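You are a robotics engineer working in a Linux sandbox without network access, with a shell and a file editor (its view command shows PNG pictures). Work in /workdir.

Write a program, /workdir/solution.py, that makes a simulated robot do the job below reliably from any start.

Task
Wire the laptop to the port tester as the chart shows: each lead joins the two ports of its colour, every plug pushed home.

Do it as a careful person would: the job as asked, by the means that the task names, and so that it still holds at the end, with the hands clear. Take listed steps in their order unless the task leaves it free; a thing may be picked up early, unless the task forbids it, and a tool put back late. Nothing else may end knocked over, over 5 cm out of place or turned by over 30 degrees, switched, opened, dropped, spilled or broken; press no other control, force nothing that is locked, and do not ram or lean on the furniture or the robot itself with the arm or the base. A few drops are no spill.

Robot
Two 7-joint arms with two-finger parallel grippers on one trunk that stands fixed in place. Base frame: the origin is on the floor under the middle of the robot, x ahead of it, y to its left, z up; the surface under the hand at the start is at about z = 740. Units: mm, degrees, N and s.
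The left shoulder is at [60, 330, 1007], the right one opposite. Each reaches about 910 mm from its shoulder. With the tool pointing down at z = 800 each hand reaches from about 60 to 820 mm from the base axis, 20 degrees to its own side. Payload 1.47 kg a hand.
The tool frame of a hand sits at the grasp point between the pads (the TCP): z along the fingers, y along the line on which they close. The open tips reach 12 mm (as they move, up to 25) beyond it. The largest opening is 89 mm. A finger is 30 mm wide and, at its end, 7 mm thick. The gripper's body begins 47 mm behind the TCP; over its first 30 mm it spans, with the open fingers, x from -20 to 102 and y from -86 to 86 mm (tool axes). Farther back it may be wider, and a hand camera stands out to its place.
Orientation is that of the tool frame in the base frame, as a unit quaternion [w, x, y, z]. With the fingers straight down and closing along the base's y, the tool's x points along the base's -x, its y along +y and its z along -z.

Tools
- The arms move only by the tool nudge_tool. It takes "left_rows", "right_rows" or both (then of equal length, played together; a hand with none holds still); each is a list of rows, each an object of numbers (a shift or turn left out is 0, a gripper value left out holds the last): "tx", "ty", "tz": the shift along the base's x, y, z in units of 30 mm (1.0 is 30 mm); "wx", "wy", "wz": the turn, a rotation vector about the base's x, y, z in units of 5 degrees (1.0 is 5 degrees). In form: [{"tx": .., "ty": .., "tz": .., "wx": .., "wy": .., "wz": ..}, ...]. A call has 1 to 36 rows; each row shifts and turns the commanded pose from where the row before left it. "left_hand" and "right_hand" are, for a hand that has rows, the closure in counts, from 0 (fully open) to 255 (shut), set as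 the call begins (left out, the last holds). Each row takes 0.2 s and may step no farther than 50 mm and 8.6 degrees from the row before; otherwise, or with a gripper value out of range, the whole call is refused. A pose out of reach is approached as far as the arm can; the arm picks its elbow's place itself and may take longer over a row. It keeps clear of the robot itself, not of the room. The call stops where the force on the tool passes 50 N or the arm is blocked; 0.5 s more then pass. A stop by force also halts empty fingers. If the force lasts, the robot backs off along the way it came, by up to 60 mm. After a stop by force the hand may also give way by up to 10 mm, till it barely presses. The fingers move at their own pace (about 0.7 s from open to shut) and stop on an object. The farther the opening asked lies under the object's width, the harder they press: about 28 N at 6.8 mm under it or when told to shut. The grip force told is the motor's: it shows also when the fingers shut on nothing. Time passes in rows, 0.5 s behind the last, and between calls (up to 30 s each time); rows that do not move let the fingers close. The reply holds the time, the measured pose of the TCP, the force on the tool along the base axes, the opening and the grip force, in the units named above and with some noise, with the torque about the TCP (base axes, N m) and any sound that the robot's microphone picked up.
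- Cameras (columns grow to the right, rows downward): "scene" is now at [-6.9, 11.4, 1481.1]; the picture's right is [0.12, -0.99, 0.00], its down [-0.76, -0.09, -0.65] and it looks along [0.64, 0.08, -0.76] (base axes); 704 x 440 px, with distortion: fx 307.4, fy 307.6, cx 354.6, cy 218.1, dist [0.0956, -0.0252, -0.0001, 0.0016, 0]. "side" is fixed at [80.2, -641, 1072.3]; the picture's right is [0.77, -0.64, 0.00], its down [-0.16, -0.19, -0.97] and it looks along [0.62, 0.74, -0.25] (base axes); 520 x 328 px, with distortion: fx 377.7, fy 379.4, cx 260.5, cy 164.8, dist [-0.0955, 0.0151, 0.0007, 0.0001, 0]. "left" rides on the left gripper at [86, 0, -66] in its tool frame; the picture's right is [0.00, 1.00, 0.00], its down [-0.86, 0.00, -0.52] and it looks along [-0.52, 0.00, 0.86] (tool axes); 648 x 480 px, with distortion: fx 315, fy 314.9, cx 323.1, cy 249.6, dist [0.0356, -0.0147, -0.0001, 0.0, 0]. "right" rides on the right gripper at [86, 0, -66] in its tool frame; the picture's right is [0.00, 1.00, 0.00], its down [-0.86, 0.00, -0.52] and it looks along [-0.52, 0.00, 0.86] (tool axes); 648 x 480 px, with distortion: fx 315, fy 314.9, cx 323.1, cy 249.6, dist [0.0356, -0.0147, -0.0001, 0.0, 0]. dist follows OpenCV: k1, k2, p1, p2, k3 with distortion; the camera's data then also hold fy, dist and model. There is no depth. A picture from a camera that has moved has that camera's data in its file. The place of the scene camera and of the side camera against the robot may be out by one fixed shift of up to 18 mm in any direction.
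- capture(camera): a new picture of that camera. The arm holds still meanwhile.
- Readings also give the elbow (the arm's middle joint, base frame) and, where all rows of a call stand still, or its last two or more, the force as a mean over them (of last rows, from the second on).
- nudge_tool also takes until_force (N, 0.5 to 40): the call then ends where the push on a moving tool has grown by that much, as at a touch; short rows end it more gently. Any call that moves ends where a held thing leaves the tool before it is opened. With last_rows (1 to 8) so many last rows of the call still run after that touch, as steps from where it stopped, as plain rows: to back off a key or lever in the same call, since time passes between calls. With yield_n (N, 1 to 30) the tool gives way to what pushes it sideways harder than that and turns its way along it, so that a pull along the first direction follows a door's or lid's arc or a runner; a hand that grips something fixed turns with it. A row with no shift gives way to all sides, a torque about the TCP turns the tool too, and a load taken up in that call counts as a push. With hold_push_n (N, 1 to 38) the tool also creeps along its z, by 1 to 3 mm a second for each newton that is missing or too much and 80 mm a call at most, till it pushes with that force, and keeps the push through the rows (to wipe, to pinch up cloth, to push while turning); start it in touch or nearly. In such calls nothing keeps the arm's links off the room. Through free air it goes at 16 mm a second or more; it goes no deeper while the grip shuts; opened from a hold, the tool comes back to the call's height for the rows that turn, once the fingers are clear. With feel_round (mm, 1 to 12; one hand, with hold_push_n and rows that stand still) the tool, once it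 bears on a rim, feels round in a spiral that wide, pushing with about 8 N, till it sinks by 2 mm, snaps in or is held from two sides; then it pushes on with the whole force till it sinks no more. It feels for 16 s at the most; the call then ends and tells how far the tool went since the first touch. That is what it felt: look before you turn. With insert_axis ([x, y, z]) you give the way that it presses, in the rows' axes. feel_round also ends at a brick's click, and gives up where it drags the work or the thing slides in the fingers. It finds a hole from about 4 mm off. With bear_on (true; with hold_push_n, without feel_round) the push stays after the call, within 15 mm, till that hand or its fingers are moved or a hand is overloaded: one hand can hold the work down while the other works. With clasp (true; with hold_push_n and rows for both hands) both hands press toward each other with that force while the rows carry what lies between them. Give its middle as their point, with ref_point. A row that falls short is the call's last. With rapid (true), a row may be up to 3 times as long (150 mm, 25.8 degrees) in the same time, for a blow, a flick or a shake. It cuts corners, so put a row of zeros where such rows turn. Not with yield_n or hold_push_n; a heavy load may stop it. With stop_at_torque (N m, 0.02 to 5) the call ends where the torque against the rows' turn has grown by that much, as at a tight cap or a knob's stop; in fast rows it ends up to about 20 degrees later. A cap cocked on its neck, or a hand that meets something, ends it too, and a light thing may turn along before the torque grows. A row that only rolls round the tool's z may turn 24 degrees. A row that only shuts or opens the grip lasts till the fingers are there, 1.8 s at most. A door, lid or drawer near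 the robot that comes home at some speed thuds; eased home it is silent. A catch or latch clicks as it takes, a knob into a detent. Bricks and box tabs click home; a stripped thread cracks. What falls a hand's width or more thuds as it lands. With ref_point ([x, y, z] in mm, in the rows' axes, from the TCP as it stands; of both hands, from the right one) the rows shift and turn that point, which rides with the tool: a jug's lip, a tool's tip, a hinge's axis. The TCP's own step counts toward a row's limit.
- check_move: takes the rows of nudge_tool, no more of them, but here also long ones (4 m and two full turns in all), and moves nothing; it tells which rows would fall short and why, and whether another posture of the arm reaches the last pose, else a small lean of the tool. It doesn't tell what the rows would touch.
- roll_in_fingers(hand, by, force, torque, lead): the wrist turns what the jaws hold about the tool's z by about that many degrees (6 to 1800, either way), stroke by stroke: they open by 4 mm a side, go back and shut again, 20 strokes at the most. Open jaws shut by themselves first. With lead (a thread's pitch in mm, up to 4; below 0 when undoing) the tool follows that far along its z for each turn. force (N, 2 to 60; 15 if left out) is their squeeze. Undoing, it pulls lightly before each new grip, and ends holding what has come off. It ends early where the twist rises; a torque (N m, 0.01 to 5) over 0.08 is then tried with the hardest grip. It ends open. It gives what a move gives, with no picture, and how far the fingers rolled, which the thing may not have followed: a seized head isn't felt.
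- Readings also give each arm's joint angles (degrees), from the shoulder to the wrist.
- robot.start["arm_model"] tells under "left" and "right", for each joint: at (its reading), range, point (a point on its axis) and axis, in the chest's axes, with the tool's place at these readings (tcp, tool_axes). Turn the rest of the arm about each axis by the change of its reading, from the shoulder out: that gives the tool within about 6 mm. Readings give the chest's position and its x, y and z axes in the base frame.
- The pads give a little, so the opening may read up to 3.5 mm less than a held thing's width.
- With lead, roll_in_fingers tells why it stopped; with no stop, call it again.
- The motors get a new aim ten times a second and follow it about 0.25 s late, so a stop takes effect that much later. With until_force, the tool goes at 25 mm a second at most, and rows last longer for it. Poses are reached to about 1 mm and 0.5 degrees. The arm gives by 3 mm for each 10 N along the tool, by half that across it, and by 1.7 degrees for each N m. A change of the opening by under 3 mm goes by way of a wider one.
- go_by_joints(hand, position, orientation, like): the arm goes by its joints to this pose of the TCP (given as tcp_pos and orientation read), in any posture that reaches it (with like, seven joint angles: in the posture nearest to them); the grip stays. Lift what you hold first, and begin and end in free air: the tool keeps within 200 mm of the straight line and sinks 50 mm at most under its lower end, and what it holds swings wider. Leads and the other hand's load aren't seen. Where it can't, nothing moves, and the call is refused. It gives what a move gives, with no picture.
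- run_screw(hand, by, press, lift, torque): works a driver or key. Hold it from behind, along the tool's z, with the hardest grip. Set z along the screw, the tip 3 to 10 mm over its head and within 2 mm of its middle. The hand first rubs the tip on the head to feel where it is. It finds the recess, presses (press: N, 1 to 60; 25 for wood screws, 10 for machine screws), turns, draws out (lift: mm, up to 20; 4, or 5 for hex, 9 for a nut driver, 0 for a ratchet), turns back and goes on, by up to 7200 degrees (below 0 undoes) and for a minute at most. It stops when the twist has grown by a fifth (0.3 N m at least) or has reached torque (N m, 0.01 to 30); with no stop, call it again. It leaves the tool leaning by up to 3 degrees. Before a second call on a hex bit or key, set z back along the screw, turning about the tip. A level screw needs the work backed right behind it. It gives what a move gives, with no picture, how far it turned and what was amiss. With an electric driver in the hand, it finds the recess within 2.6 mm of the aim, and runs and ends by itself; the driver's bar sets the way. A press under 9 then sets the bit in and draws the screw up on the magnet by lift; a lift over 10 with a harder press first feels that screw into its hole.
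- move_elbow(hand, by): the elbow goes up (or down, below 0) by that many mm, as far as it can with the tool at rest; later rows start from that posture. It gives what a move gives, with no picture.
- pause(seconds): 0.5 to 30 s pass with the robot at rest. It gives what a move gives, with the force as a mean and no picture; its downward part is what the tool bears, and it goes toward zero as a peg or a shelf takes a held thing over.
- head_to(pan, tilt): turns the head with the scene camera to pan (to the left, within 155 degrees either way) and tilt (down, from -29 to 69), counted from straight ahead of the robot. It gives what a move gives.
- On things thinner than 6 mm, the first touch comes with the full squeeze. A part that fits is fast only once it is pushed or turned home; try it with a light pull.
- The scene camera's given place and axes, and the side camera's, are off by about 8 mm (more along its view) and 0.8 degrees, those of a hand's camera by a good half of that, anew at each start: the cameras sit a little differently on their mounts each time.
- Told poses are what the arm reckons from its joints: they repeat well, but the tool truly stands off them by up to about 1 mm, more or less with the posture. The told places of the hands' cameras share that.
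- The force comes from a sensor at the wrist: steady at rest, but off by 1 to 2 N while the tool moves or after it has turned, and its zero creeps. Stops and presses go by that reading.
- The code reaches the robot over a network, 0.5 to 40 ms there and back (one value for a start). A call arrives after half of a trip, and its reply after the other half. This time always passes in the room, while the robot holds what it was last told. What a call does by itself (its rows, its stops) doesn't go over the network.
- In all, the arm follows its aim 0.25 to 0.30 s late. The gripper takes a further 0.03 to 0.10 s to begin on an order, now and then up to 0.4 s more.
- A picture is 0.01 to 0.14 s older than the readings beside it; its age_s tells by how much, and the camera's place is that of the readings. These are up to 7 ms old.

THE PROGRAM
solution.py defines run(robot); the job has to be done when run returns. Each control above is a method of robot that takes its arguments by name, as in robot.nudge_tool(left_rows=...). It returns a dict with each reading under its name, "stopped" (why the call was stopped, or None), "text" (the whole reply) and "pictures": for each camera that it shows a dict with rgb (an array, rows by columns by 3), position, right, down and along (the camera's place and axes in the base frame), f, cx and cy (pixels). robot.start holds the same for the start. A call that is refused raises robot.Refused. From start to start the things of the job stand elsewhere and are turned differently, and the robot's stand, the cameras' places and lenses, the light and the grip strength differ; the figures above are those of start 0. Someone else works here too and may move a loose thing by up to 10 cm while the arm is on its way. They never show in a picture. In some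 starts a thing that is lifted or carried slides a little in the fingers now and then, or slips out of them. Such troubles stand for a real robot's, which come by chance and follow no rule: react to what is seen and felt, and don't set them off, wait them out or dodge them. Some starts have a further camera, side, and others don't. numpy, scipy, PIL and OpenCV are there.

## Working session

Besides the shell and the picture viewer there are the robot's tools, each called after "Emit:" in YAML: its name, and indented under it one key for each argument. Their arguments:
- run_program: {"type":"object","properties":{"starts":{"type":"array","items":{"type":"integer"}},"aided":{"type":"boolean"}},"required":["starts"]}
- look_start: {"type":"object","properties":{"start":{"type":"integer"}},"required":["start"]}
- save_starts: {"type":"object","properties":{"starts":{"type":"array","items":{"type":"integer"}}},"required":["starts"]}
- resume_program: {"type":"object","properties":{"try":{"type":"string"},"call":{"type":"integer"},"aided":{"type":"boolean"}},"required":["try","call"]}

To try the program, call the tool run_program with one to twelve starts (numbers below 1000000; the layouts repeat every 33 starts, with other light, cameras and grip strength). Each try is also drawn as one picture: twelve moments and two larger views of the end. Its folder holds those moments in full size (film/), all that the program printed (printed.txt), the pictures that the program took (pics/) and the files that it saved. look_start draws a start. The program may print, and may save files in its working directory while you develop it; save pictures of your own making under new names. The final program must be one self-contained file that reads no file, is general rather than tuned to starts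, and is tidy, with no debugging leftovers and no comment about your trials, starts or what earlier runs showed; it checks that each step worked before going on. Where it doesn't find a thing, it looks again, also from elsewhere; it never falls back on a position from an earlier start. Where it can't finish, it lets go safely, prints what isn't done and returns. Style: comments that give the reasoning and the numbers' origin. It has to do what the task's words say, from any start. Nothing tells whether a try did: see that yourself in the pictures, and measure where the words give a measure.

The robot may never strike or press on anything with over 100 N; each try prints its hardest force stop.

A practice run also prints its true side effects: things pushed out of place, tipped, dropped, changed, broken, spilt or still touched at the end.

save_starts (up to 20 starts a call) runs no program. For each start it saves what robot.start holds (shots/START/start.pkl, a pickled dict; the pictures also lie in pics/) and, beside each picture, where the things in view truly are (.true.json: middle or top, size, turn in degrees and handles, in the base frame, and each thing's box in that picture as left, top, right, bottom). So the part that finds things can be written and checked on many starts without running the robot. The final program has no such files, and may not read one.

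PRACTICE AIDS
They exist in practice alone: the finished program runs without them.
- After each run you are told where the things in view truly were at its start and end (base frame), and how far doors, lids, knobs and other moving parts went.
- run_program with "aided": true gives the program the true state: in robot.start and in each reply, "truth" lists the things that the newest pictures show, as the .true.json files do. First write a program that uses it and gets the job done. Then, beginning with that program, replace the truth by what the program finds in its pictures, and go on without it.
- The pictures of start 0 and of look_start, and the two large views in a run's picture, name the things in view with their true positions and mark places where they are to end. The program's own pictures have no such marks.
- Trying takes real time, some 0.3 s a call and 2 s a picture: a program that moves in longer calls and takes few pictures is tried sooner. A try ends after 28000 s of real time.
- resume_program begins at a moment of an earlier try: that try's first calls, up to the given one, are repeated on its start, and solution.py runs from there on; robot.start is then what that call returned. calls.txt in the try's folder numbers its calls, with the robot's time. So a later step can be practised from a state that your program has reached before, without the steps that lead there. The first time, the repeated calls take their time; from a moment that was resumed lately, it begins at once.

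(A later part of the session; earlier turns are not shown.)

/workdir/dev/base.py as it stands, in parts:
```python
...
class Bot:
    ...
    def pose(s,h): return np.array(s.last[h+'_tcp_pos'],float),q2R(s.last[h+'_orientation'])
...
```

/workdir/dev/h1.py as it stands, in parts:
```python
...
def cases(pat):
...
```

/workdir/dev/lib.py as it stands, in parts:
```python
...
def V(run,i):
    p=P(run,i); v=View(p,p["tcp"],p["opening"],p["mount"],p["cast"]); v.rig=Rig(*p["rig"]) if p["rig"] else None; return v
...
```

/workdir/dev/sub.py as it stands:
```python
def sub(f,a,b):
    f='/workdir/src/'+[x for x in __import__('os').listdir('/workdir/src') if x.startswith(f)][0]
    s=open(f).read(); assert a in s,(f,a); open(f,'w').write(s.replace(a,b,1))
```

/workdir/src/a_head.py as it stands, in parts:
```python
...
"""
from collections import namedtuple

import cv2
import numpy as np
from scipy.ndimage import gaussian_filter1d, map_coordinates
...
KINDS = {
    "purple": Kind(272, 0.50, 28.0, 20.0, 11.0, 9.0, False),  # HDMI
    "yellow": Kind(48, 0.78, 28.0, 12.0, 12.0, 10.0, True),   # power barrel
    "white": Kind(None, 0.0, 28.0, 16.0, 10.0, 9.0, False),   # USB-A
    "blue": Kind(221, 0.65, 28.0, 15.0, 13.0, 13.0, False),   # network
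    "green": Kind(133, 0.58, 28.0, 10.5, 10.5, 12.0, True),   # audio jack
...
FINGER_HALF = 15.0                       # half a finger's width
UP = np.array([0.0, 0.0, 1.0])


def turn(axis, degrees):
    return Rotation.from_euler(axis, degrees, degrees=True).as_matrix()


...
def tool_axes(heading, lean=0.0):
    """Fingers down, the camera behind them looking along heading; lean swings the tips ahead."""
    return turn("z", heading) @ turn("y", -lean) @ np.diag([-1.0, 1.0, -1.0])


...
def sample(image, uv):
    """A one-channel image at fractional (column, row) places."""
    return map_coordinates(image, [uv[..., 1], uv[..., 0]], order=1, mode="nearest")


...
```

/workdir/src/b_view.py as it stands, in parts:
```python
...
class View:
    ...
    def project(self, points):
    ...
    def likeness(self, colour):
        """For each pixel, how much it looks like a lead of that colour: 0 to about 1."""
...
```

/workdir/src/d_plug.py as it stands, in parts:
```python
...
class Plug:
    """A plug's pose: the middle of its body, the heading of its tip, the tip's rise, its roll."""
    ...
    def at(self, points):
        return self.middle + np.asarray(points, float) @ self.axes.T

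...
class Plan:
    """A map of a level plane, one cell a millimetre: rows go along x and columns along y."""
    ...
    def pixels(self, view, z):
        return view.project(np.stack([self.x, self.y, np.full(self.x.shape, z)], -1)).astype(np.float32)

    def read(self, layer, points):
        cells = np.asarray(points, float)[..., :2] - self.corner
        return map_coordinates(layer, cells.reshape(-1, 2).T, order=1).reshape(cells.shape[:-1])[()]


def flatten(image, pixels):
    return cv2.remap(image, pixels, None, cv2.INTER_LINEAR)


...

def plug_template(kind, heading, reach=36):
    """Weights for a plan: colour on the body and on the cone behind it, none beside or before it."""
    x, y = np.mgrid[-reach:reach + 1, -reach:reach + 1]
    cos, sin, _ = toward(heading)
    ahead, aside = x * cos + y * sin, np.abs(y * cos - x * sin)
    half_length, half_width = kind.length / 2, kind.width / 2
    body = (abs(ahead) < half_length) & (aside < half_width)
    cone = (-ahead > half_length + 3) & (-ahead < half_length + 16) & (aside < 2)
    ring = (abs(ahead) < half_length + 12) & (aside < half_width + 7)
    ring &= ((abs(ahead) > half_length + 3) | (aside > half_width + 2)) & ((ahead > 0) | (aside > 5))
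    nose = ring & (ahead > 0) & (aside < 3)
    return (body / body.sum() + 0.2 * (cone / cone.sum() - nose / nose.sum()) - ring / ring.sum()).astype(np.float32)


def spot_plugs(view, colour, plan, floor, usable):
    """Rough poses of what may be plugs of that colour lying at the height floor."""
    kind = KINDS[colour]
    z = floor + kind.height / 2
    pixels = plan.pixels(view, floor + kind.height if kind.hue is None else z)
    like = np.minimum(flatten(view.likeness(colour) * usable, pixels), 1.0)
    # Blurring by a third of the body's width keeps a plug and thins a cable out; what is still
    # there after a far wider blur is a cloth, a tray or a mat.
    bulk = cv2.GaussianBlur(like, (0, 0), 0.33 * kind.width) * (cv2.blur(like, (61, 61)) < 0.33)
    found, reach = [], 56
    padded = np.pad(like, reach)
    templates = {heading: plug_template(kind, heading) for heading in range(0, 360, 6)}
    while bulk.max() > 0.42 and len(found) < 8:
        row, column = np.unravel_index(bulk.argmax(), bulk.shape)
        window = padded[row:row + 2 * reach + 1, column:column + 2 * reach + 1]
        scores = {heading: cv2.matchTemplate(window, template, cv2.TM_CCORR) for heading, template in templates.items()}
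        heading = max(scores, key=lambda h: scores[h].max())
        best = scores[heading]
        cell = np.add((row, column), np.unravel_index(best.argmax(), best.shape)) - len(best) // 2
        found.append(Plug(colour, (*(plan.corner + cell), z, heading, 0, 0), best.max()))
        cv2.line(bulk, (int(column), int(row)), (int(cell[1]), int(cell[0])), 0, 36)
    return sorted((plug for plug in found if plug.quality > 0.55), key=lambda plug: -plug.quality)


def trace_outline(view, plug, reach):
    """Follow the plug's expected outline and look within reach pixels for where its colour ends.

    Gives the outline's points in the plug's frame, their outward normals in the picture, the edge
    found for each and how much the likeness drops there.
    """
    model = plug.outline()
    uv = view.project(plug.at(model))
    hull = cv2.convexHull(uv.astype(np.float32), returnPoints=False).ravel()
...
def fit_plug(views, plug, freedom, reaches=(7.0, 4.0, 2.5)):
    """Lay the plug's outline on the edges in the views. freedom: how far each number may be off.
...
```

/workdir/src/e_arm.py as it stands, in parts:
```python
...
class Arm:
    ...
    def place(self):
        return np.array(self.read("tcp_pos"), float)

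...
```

View /workdir/view/a.png

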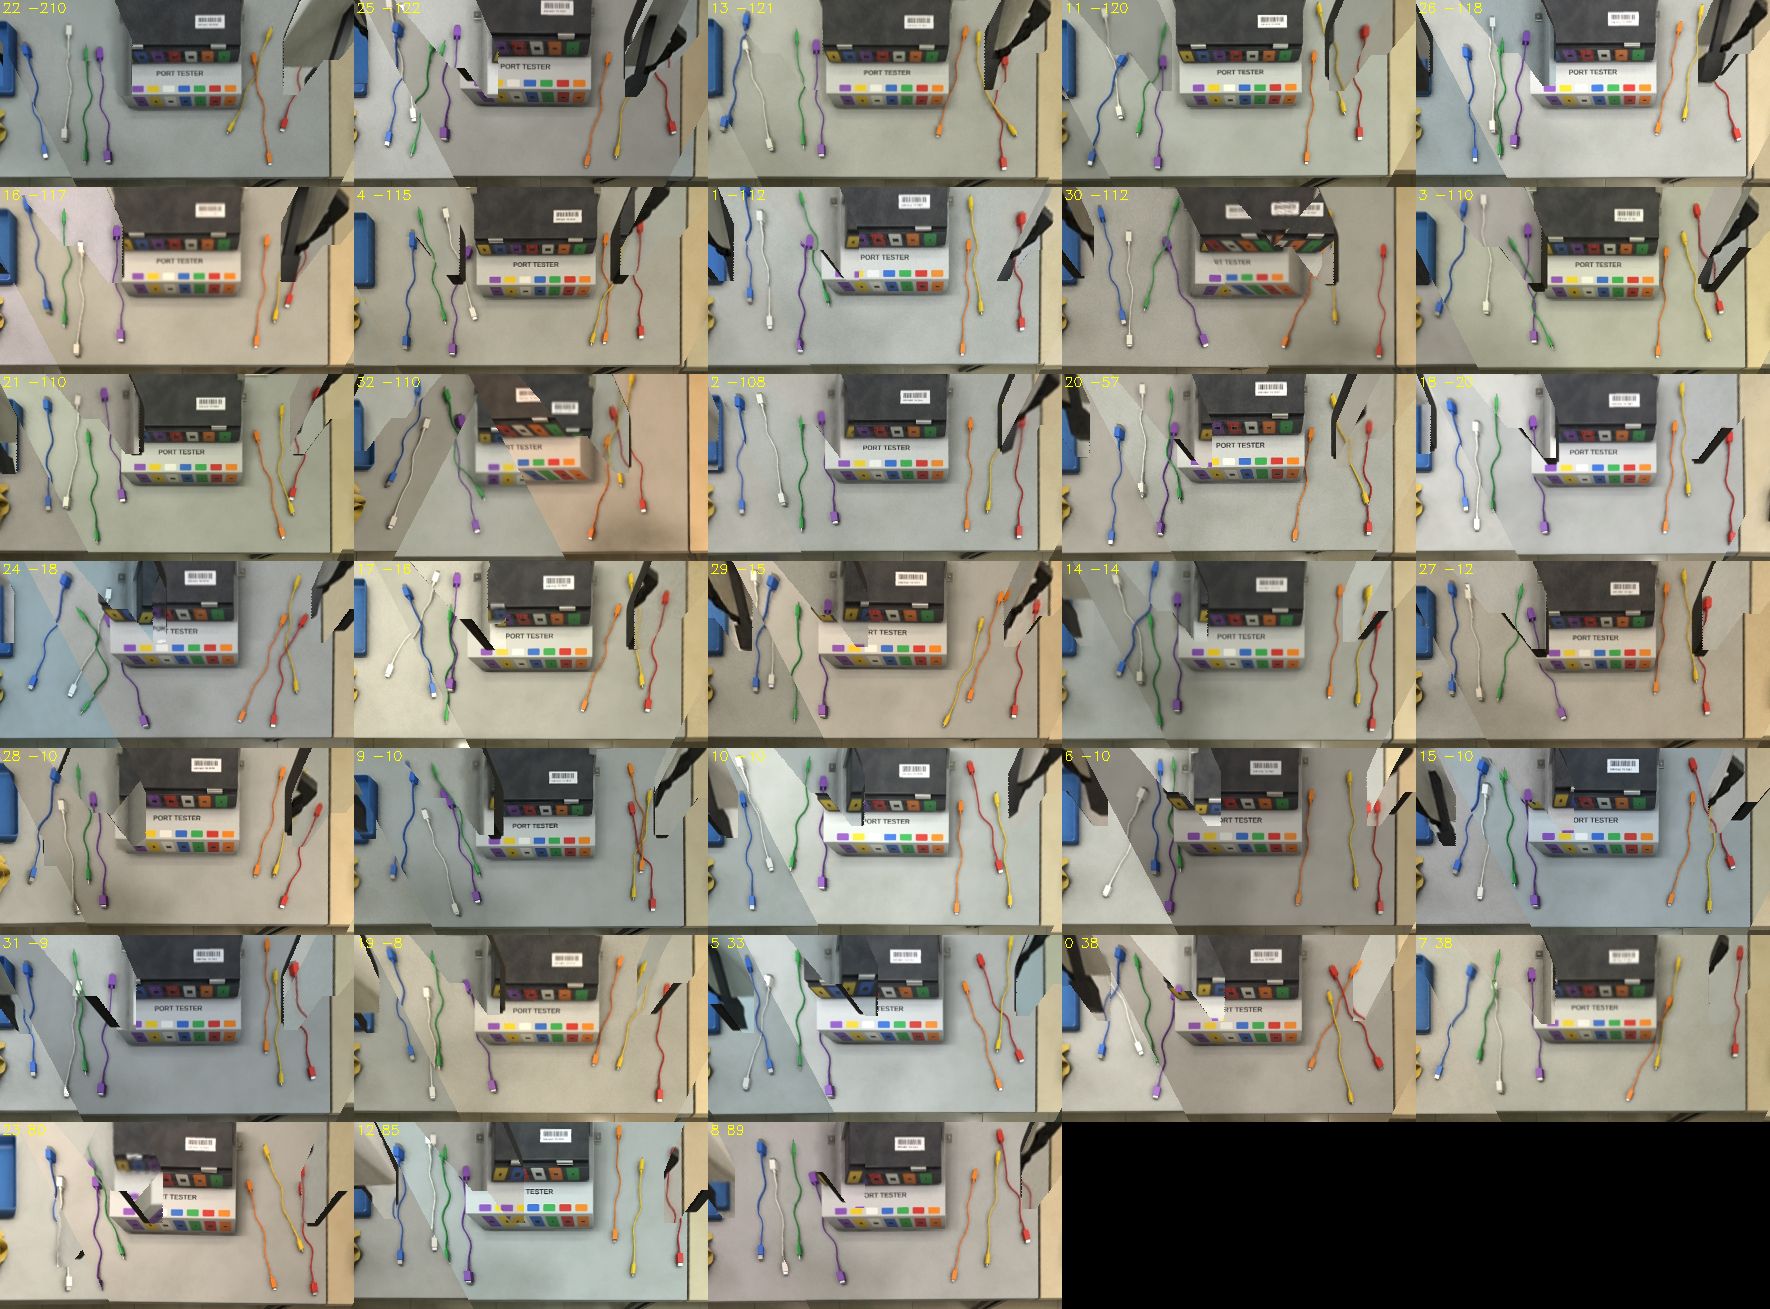

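```bash
cd /workdir && cp -r src dev/src_011 && cat > /tmp/ed1.py <<'E'
exec(open('/workdir/dev/sub.py').read())
s=open('/workdir/src/d_plug.py').read()
a=s.index('def spot_plugs'); b=s.index('def trace_outline')
s=s[:a]+'''def spot_lumps(view, colour, plan, floor, usable):
    """Where the colour is thicker than a cable, taking it to lie at the height floor."""
    kind = KINDS[colour]
    z = floor + kind.height / 2
    like = np.minimum(flatten(view.likeness(colour) * usable, plan.pixels(view, z + shown_above(kind))), 1.0)
    # Blurring by a third of the body's width keeps a plug and thins a cable out; what is still
    # there after a far wider blur is a cloth, a tray or a mat.
    bulk = cv2.GaussianBlur(like, (0, 0), 0.33 * kind.width) * (cv2.blur(like, (61, 61)) < 0.36)
    lumps = []
    while bulk.max() > 0.42 and len(lumps) < 8:
        row, column = np.unravel_index(bulk.argmax(), bulk.shape)
        lumps.append(np.r_[plan.corner + (row, column), z])
        cv2.circle(bulk, (int(column), int(row)), 24, 0, -1)
    return lumps


def match_plug(view, colour, place, usable):
    """The level plug near place that the view bears out best."""
    kind, reach = KINDS[colour], 54
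    plan = Plan(*[(round(c) - reach, round(c) + reach + 1) for c in place[:2]])
    like = np.minimum(flatten(view.likeness(colour) * usable, plan.pixels(view, place[2] + shown_above(kind))), 1.0)
    scores = {heading: cv2.matchTemplate(like, plug_template(kind, heading), cv2.TM_CCORR) for heading in range(0, 360, 6)}
    heading = max(scores, key=lambda h: scores[h].max())
    best = scores[heading]
    cell = np.array(np.unravel_index(best.argmax(), best.shape)) + reach - len(best) // 2
    return Plug(colour, (*(plan.corner + cell), place[2], heading, 0, 0), best.max())


'''+s[b:]
s=s.replace('def plug_template(','''def shown_above(kind):
    """How far over a plug's middle its colour shows: of a white one, that is the top."""
    return kind.height / 2 if kind.hue is None else 0.0


@lru_cache(maxsize=None)
def plug_template(''')
s+='''def locate_plug(views, colour, lump, usable):
    """The whole pose of a lump in the first view, from two views: its cable may hold a plug up or tilt it."""
    kind = KINDS[colour]
    ray = lump + shown_above(kind) * UP - views[0].place
    middles = lump + np.outer(np.arange(0.0, 106.0, 2.0) / ray[2], ray)
    window = np.mgrid[-20:21, -20:21, 0:1].reshape(3, -1).T + shown_above(kind) * UP
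    a, b = (np.minimum(sample(view.likeness(colour), view.project(middles[:, None] + window)), 1) for view in views)
    overlap = np.minimum(a, b).sum(1) / (np.maximum(a, b).sum(1) + 1)
    rough = match_plug(views[0], colour, middles[overlap.argmax()], usable)
    best = Plug(colour, rough.pose)
    for rise, roll in ((0, 0), (-20, 0), (20, 0), (-40, 0), (0, 35), (0, -35), (0, 90)):
        if rough.quality > 0.4 and best.quality < 0.88 and not (roll and kind.round):
            plug = fit_plug(views, Plug(colour, (*rough.pose[:4], rise, roll)), (5, 5, 5, 12, 15, 0 if kind.round else 15))
            if plug.quality > best.quality + 0.03:
                best = plug
    return best


def rims(kind):
    """Points on three cross edges of the body: front top, rear bottom and rear top (beside the cone).

    They are set in by 0.3 mm, since the edges are rounded.
    """
    length, width, height = kind.length / 2 - 0.3, kind.width / 2, kind.height / 2 - 0.3

    def rim(x, inner, up):
        return [(x, side * y, up * (np.sqrt(width ** 2 - y ** 2) - 0.3 if kind.round else height))
                for y in np.linspace(inner, width - 1, 5) for side in (-1, 1)]

    return np.array([rim(length, 0.5, 1), rim(-length, 3.6, -1), rim(-length, 3.6, 1)])


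def plug_in_hand(view, held):
    """How a plug sits in the fingers (hand frame), and by how many mm its front differs from held.

    The fingers hide its sides, but its front edge gives its place across the line of sight, and
    its length in the picture gives its rise. It is dark there, hence the logarithm.
    """
    kind, frame = held.kind, view.tool_axes @ FLIP
    ray = held.middle - (view.place - view.tcp) @ frame
    across = np.array([-ray[2], 0.0, ray[0]]) / np.hypot(ray[0], ray[2])
    shifts, rises = np.arange(-8.0, 8.1, 0.2), np.arange(-39.0, 30.1, 1.5)
    pivot = np.array([kind.length / 2, 0.0, kind.height / 2])
    fronts = held.at(pivot) + np.outer(shifts, across)
    points = np.array([(rims(kind) - pivot) @ turn("y", -rise).T for rise in rises]) + fronts[:, None, None, None]
    uv = view.project(view.tcp + points @ frame.T)
    slope = np.gradient(cv2.GaussianBlur(np.log(view.rgb + 12), (0, 0), 0.8), axis=0)
    steps = np.stack([sample(slope[..., channel], uv).mean(-1) for channel in range(3)], -1)
    light = steps.mean(-1)
    if kind.hue is None:
        # White gets lighter up to its front edge, so that is the first place where it gets darker.
        darker = np.maximum(-light[..., 0], 0)
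        earlier = np.maximum.accumulate(np.pad(darker, ((7, 0), (0, 0))), axis=0)[:-7]
        edges, weights, stiffness = (darker - earlier, abs(light[..., 1]), abs(light[..., 2])), (1.5, 0.6, 0.6), 0.008
    else:
        tint = np.log(cv2.cvtColor(np.float32([[[kind.hue, kind.sat, 1]]]), cv2.COLOR_HSV2RGB)[0, 0])
        more = steps @ ((tint - tint.mean()) / np.linalg.norm(tint - tint.mean()))
        edges, weights, stiffness = (-more[..., 0], more[..., 1], abs(light[..., 2])), (1.0, 1.0, 0.4), 0.002
    score = np.tensordot(weights, np.sqrt(np.maximum(edges, 0)), 1)
    best = np.argmax(score - 0.0015 * shifts[:, None] ** 2 - stiffness * abs(rises - held.rise))
    i, j = np.unravel_index(best, score.shape)
    return Plug(held.colour, (*(fronts[i] - turn("y", -rises[j]) @ pivot), 0, rises[j], 0), score[i, j]), shifts[i]


'''
open('/workdir/src/d_plug.py','w').write(s)
sub('a','from collections import namedtuple\n','from collections import namedtuple\nfrom functools import lru_cache\nfrom itertools import permutations\n')
sub('a','UP = np.array([0.0, 0.0, 1.0])\n','UP = np.array([0.0, 0.0, 1.0])\nFLIP = np.diag([-1.0, 1.0, -1.0])  # between the tool frame and the hand frame (x ahead, z up)\n')
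sub('a','@ np.diag([-1.0, 1.0, -1.0])','@ FLIP')
E
python /tmp/ed1.py; cat > dev/h3.py <<'E'
__name__='x'
exec(open('/workdir/dev/h1.py').read())
C=cases('011_*'); ims=[]
for col in ('white','red'):
    o=[]
    for c in [c for c in C if c['col']==col]:
        r=[]
        for k in (0,1):
            v=V(c['run'],c['pics'][k]); p0=Plug(col,(-c['off'][0],0,-c['off'][2],0,0,0)); p,s=plug_in_hand(v,p0); r.append('%.1f,%.0f,q%.2f'%(s,p.rise,p.quality))
        o.append('%s:%d %s %s%s'%(c['run'][9:],c['pics'][1],*r,'' if c['snap'] else ' X'))
    print(col,' | '.join(o))
E
python dev/h3.py; grep -h -i "chart\|card\|sign" shots/0/pics/000_scene.true.json | head -3; python -c "
import json
for t in json.load(open('shots/0/pics/000_scene.true.json'))['things']:
    if 'plug' not in t['name'] and 'lead' not in t['name']: print(t)"
```

```text
white 1:33 0.0,0,q0.78 0.0,-2,q0.87 | 3:28 0.2,0,q0.85 0.4,-2,q0.77 | 3:120 -3.8,3,q0.91 3.8,2,q0.72 X | 6:28 0.4,-2,q0.35 0.2,2,q0.92 | 6:95 0.6,2,q0.95 0.6,-2,q0.92 | 8:39 0.2,-2,q0.92 0.2,-3,q0.91 | 8:64 0.0,-3,q0.95 0.2,-2,q0.91 | 9:23 0.8,2,q0.70 0.6,-2,q0.78
red 1:54 -0.2,-3,q0.79 0.2,-2,q0.92 | 3:38 0.2,-2,q0.85 0.2,0,q0.93 | 3:115 0.2,0,q0.93 -0.2,-4,q0.89 | 6:38 0.4,-3,q0.84 0.4,-3,q0.90 | 6:85 0.2,-2,q0.89 0.2,-2,q0.87 | 8:69 0.6,-3,q0.84 0.8,-3,q0.86 | 8:78 0.6,-2,q0.90 0.4,-4,q0.82 | 9:33 0.6,-3,q0.88 -1.0,-8,q0.89 | 9:114 0.4,-8,q0.92 0.0,-12,q0.81
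```

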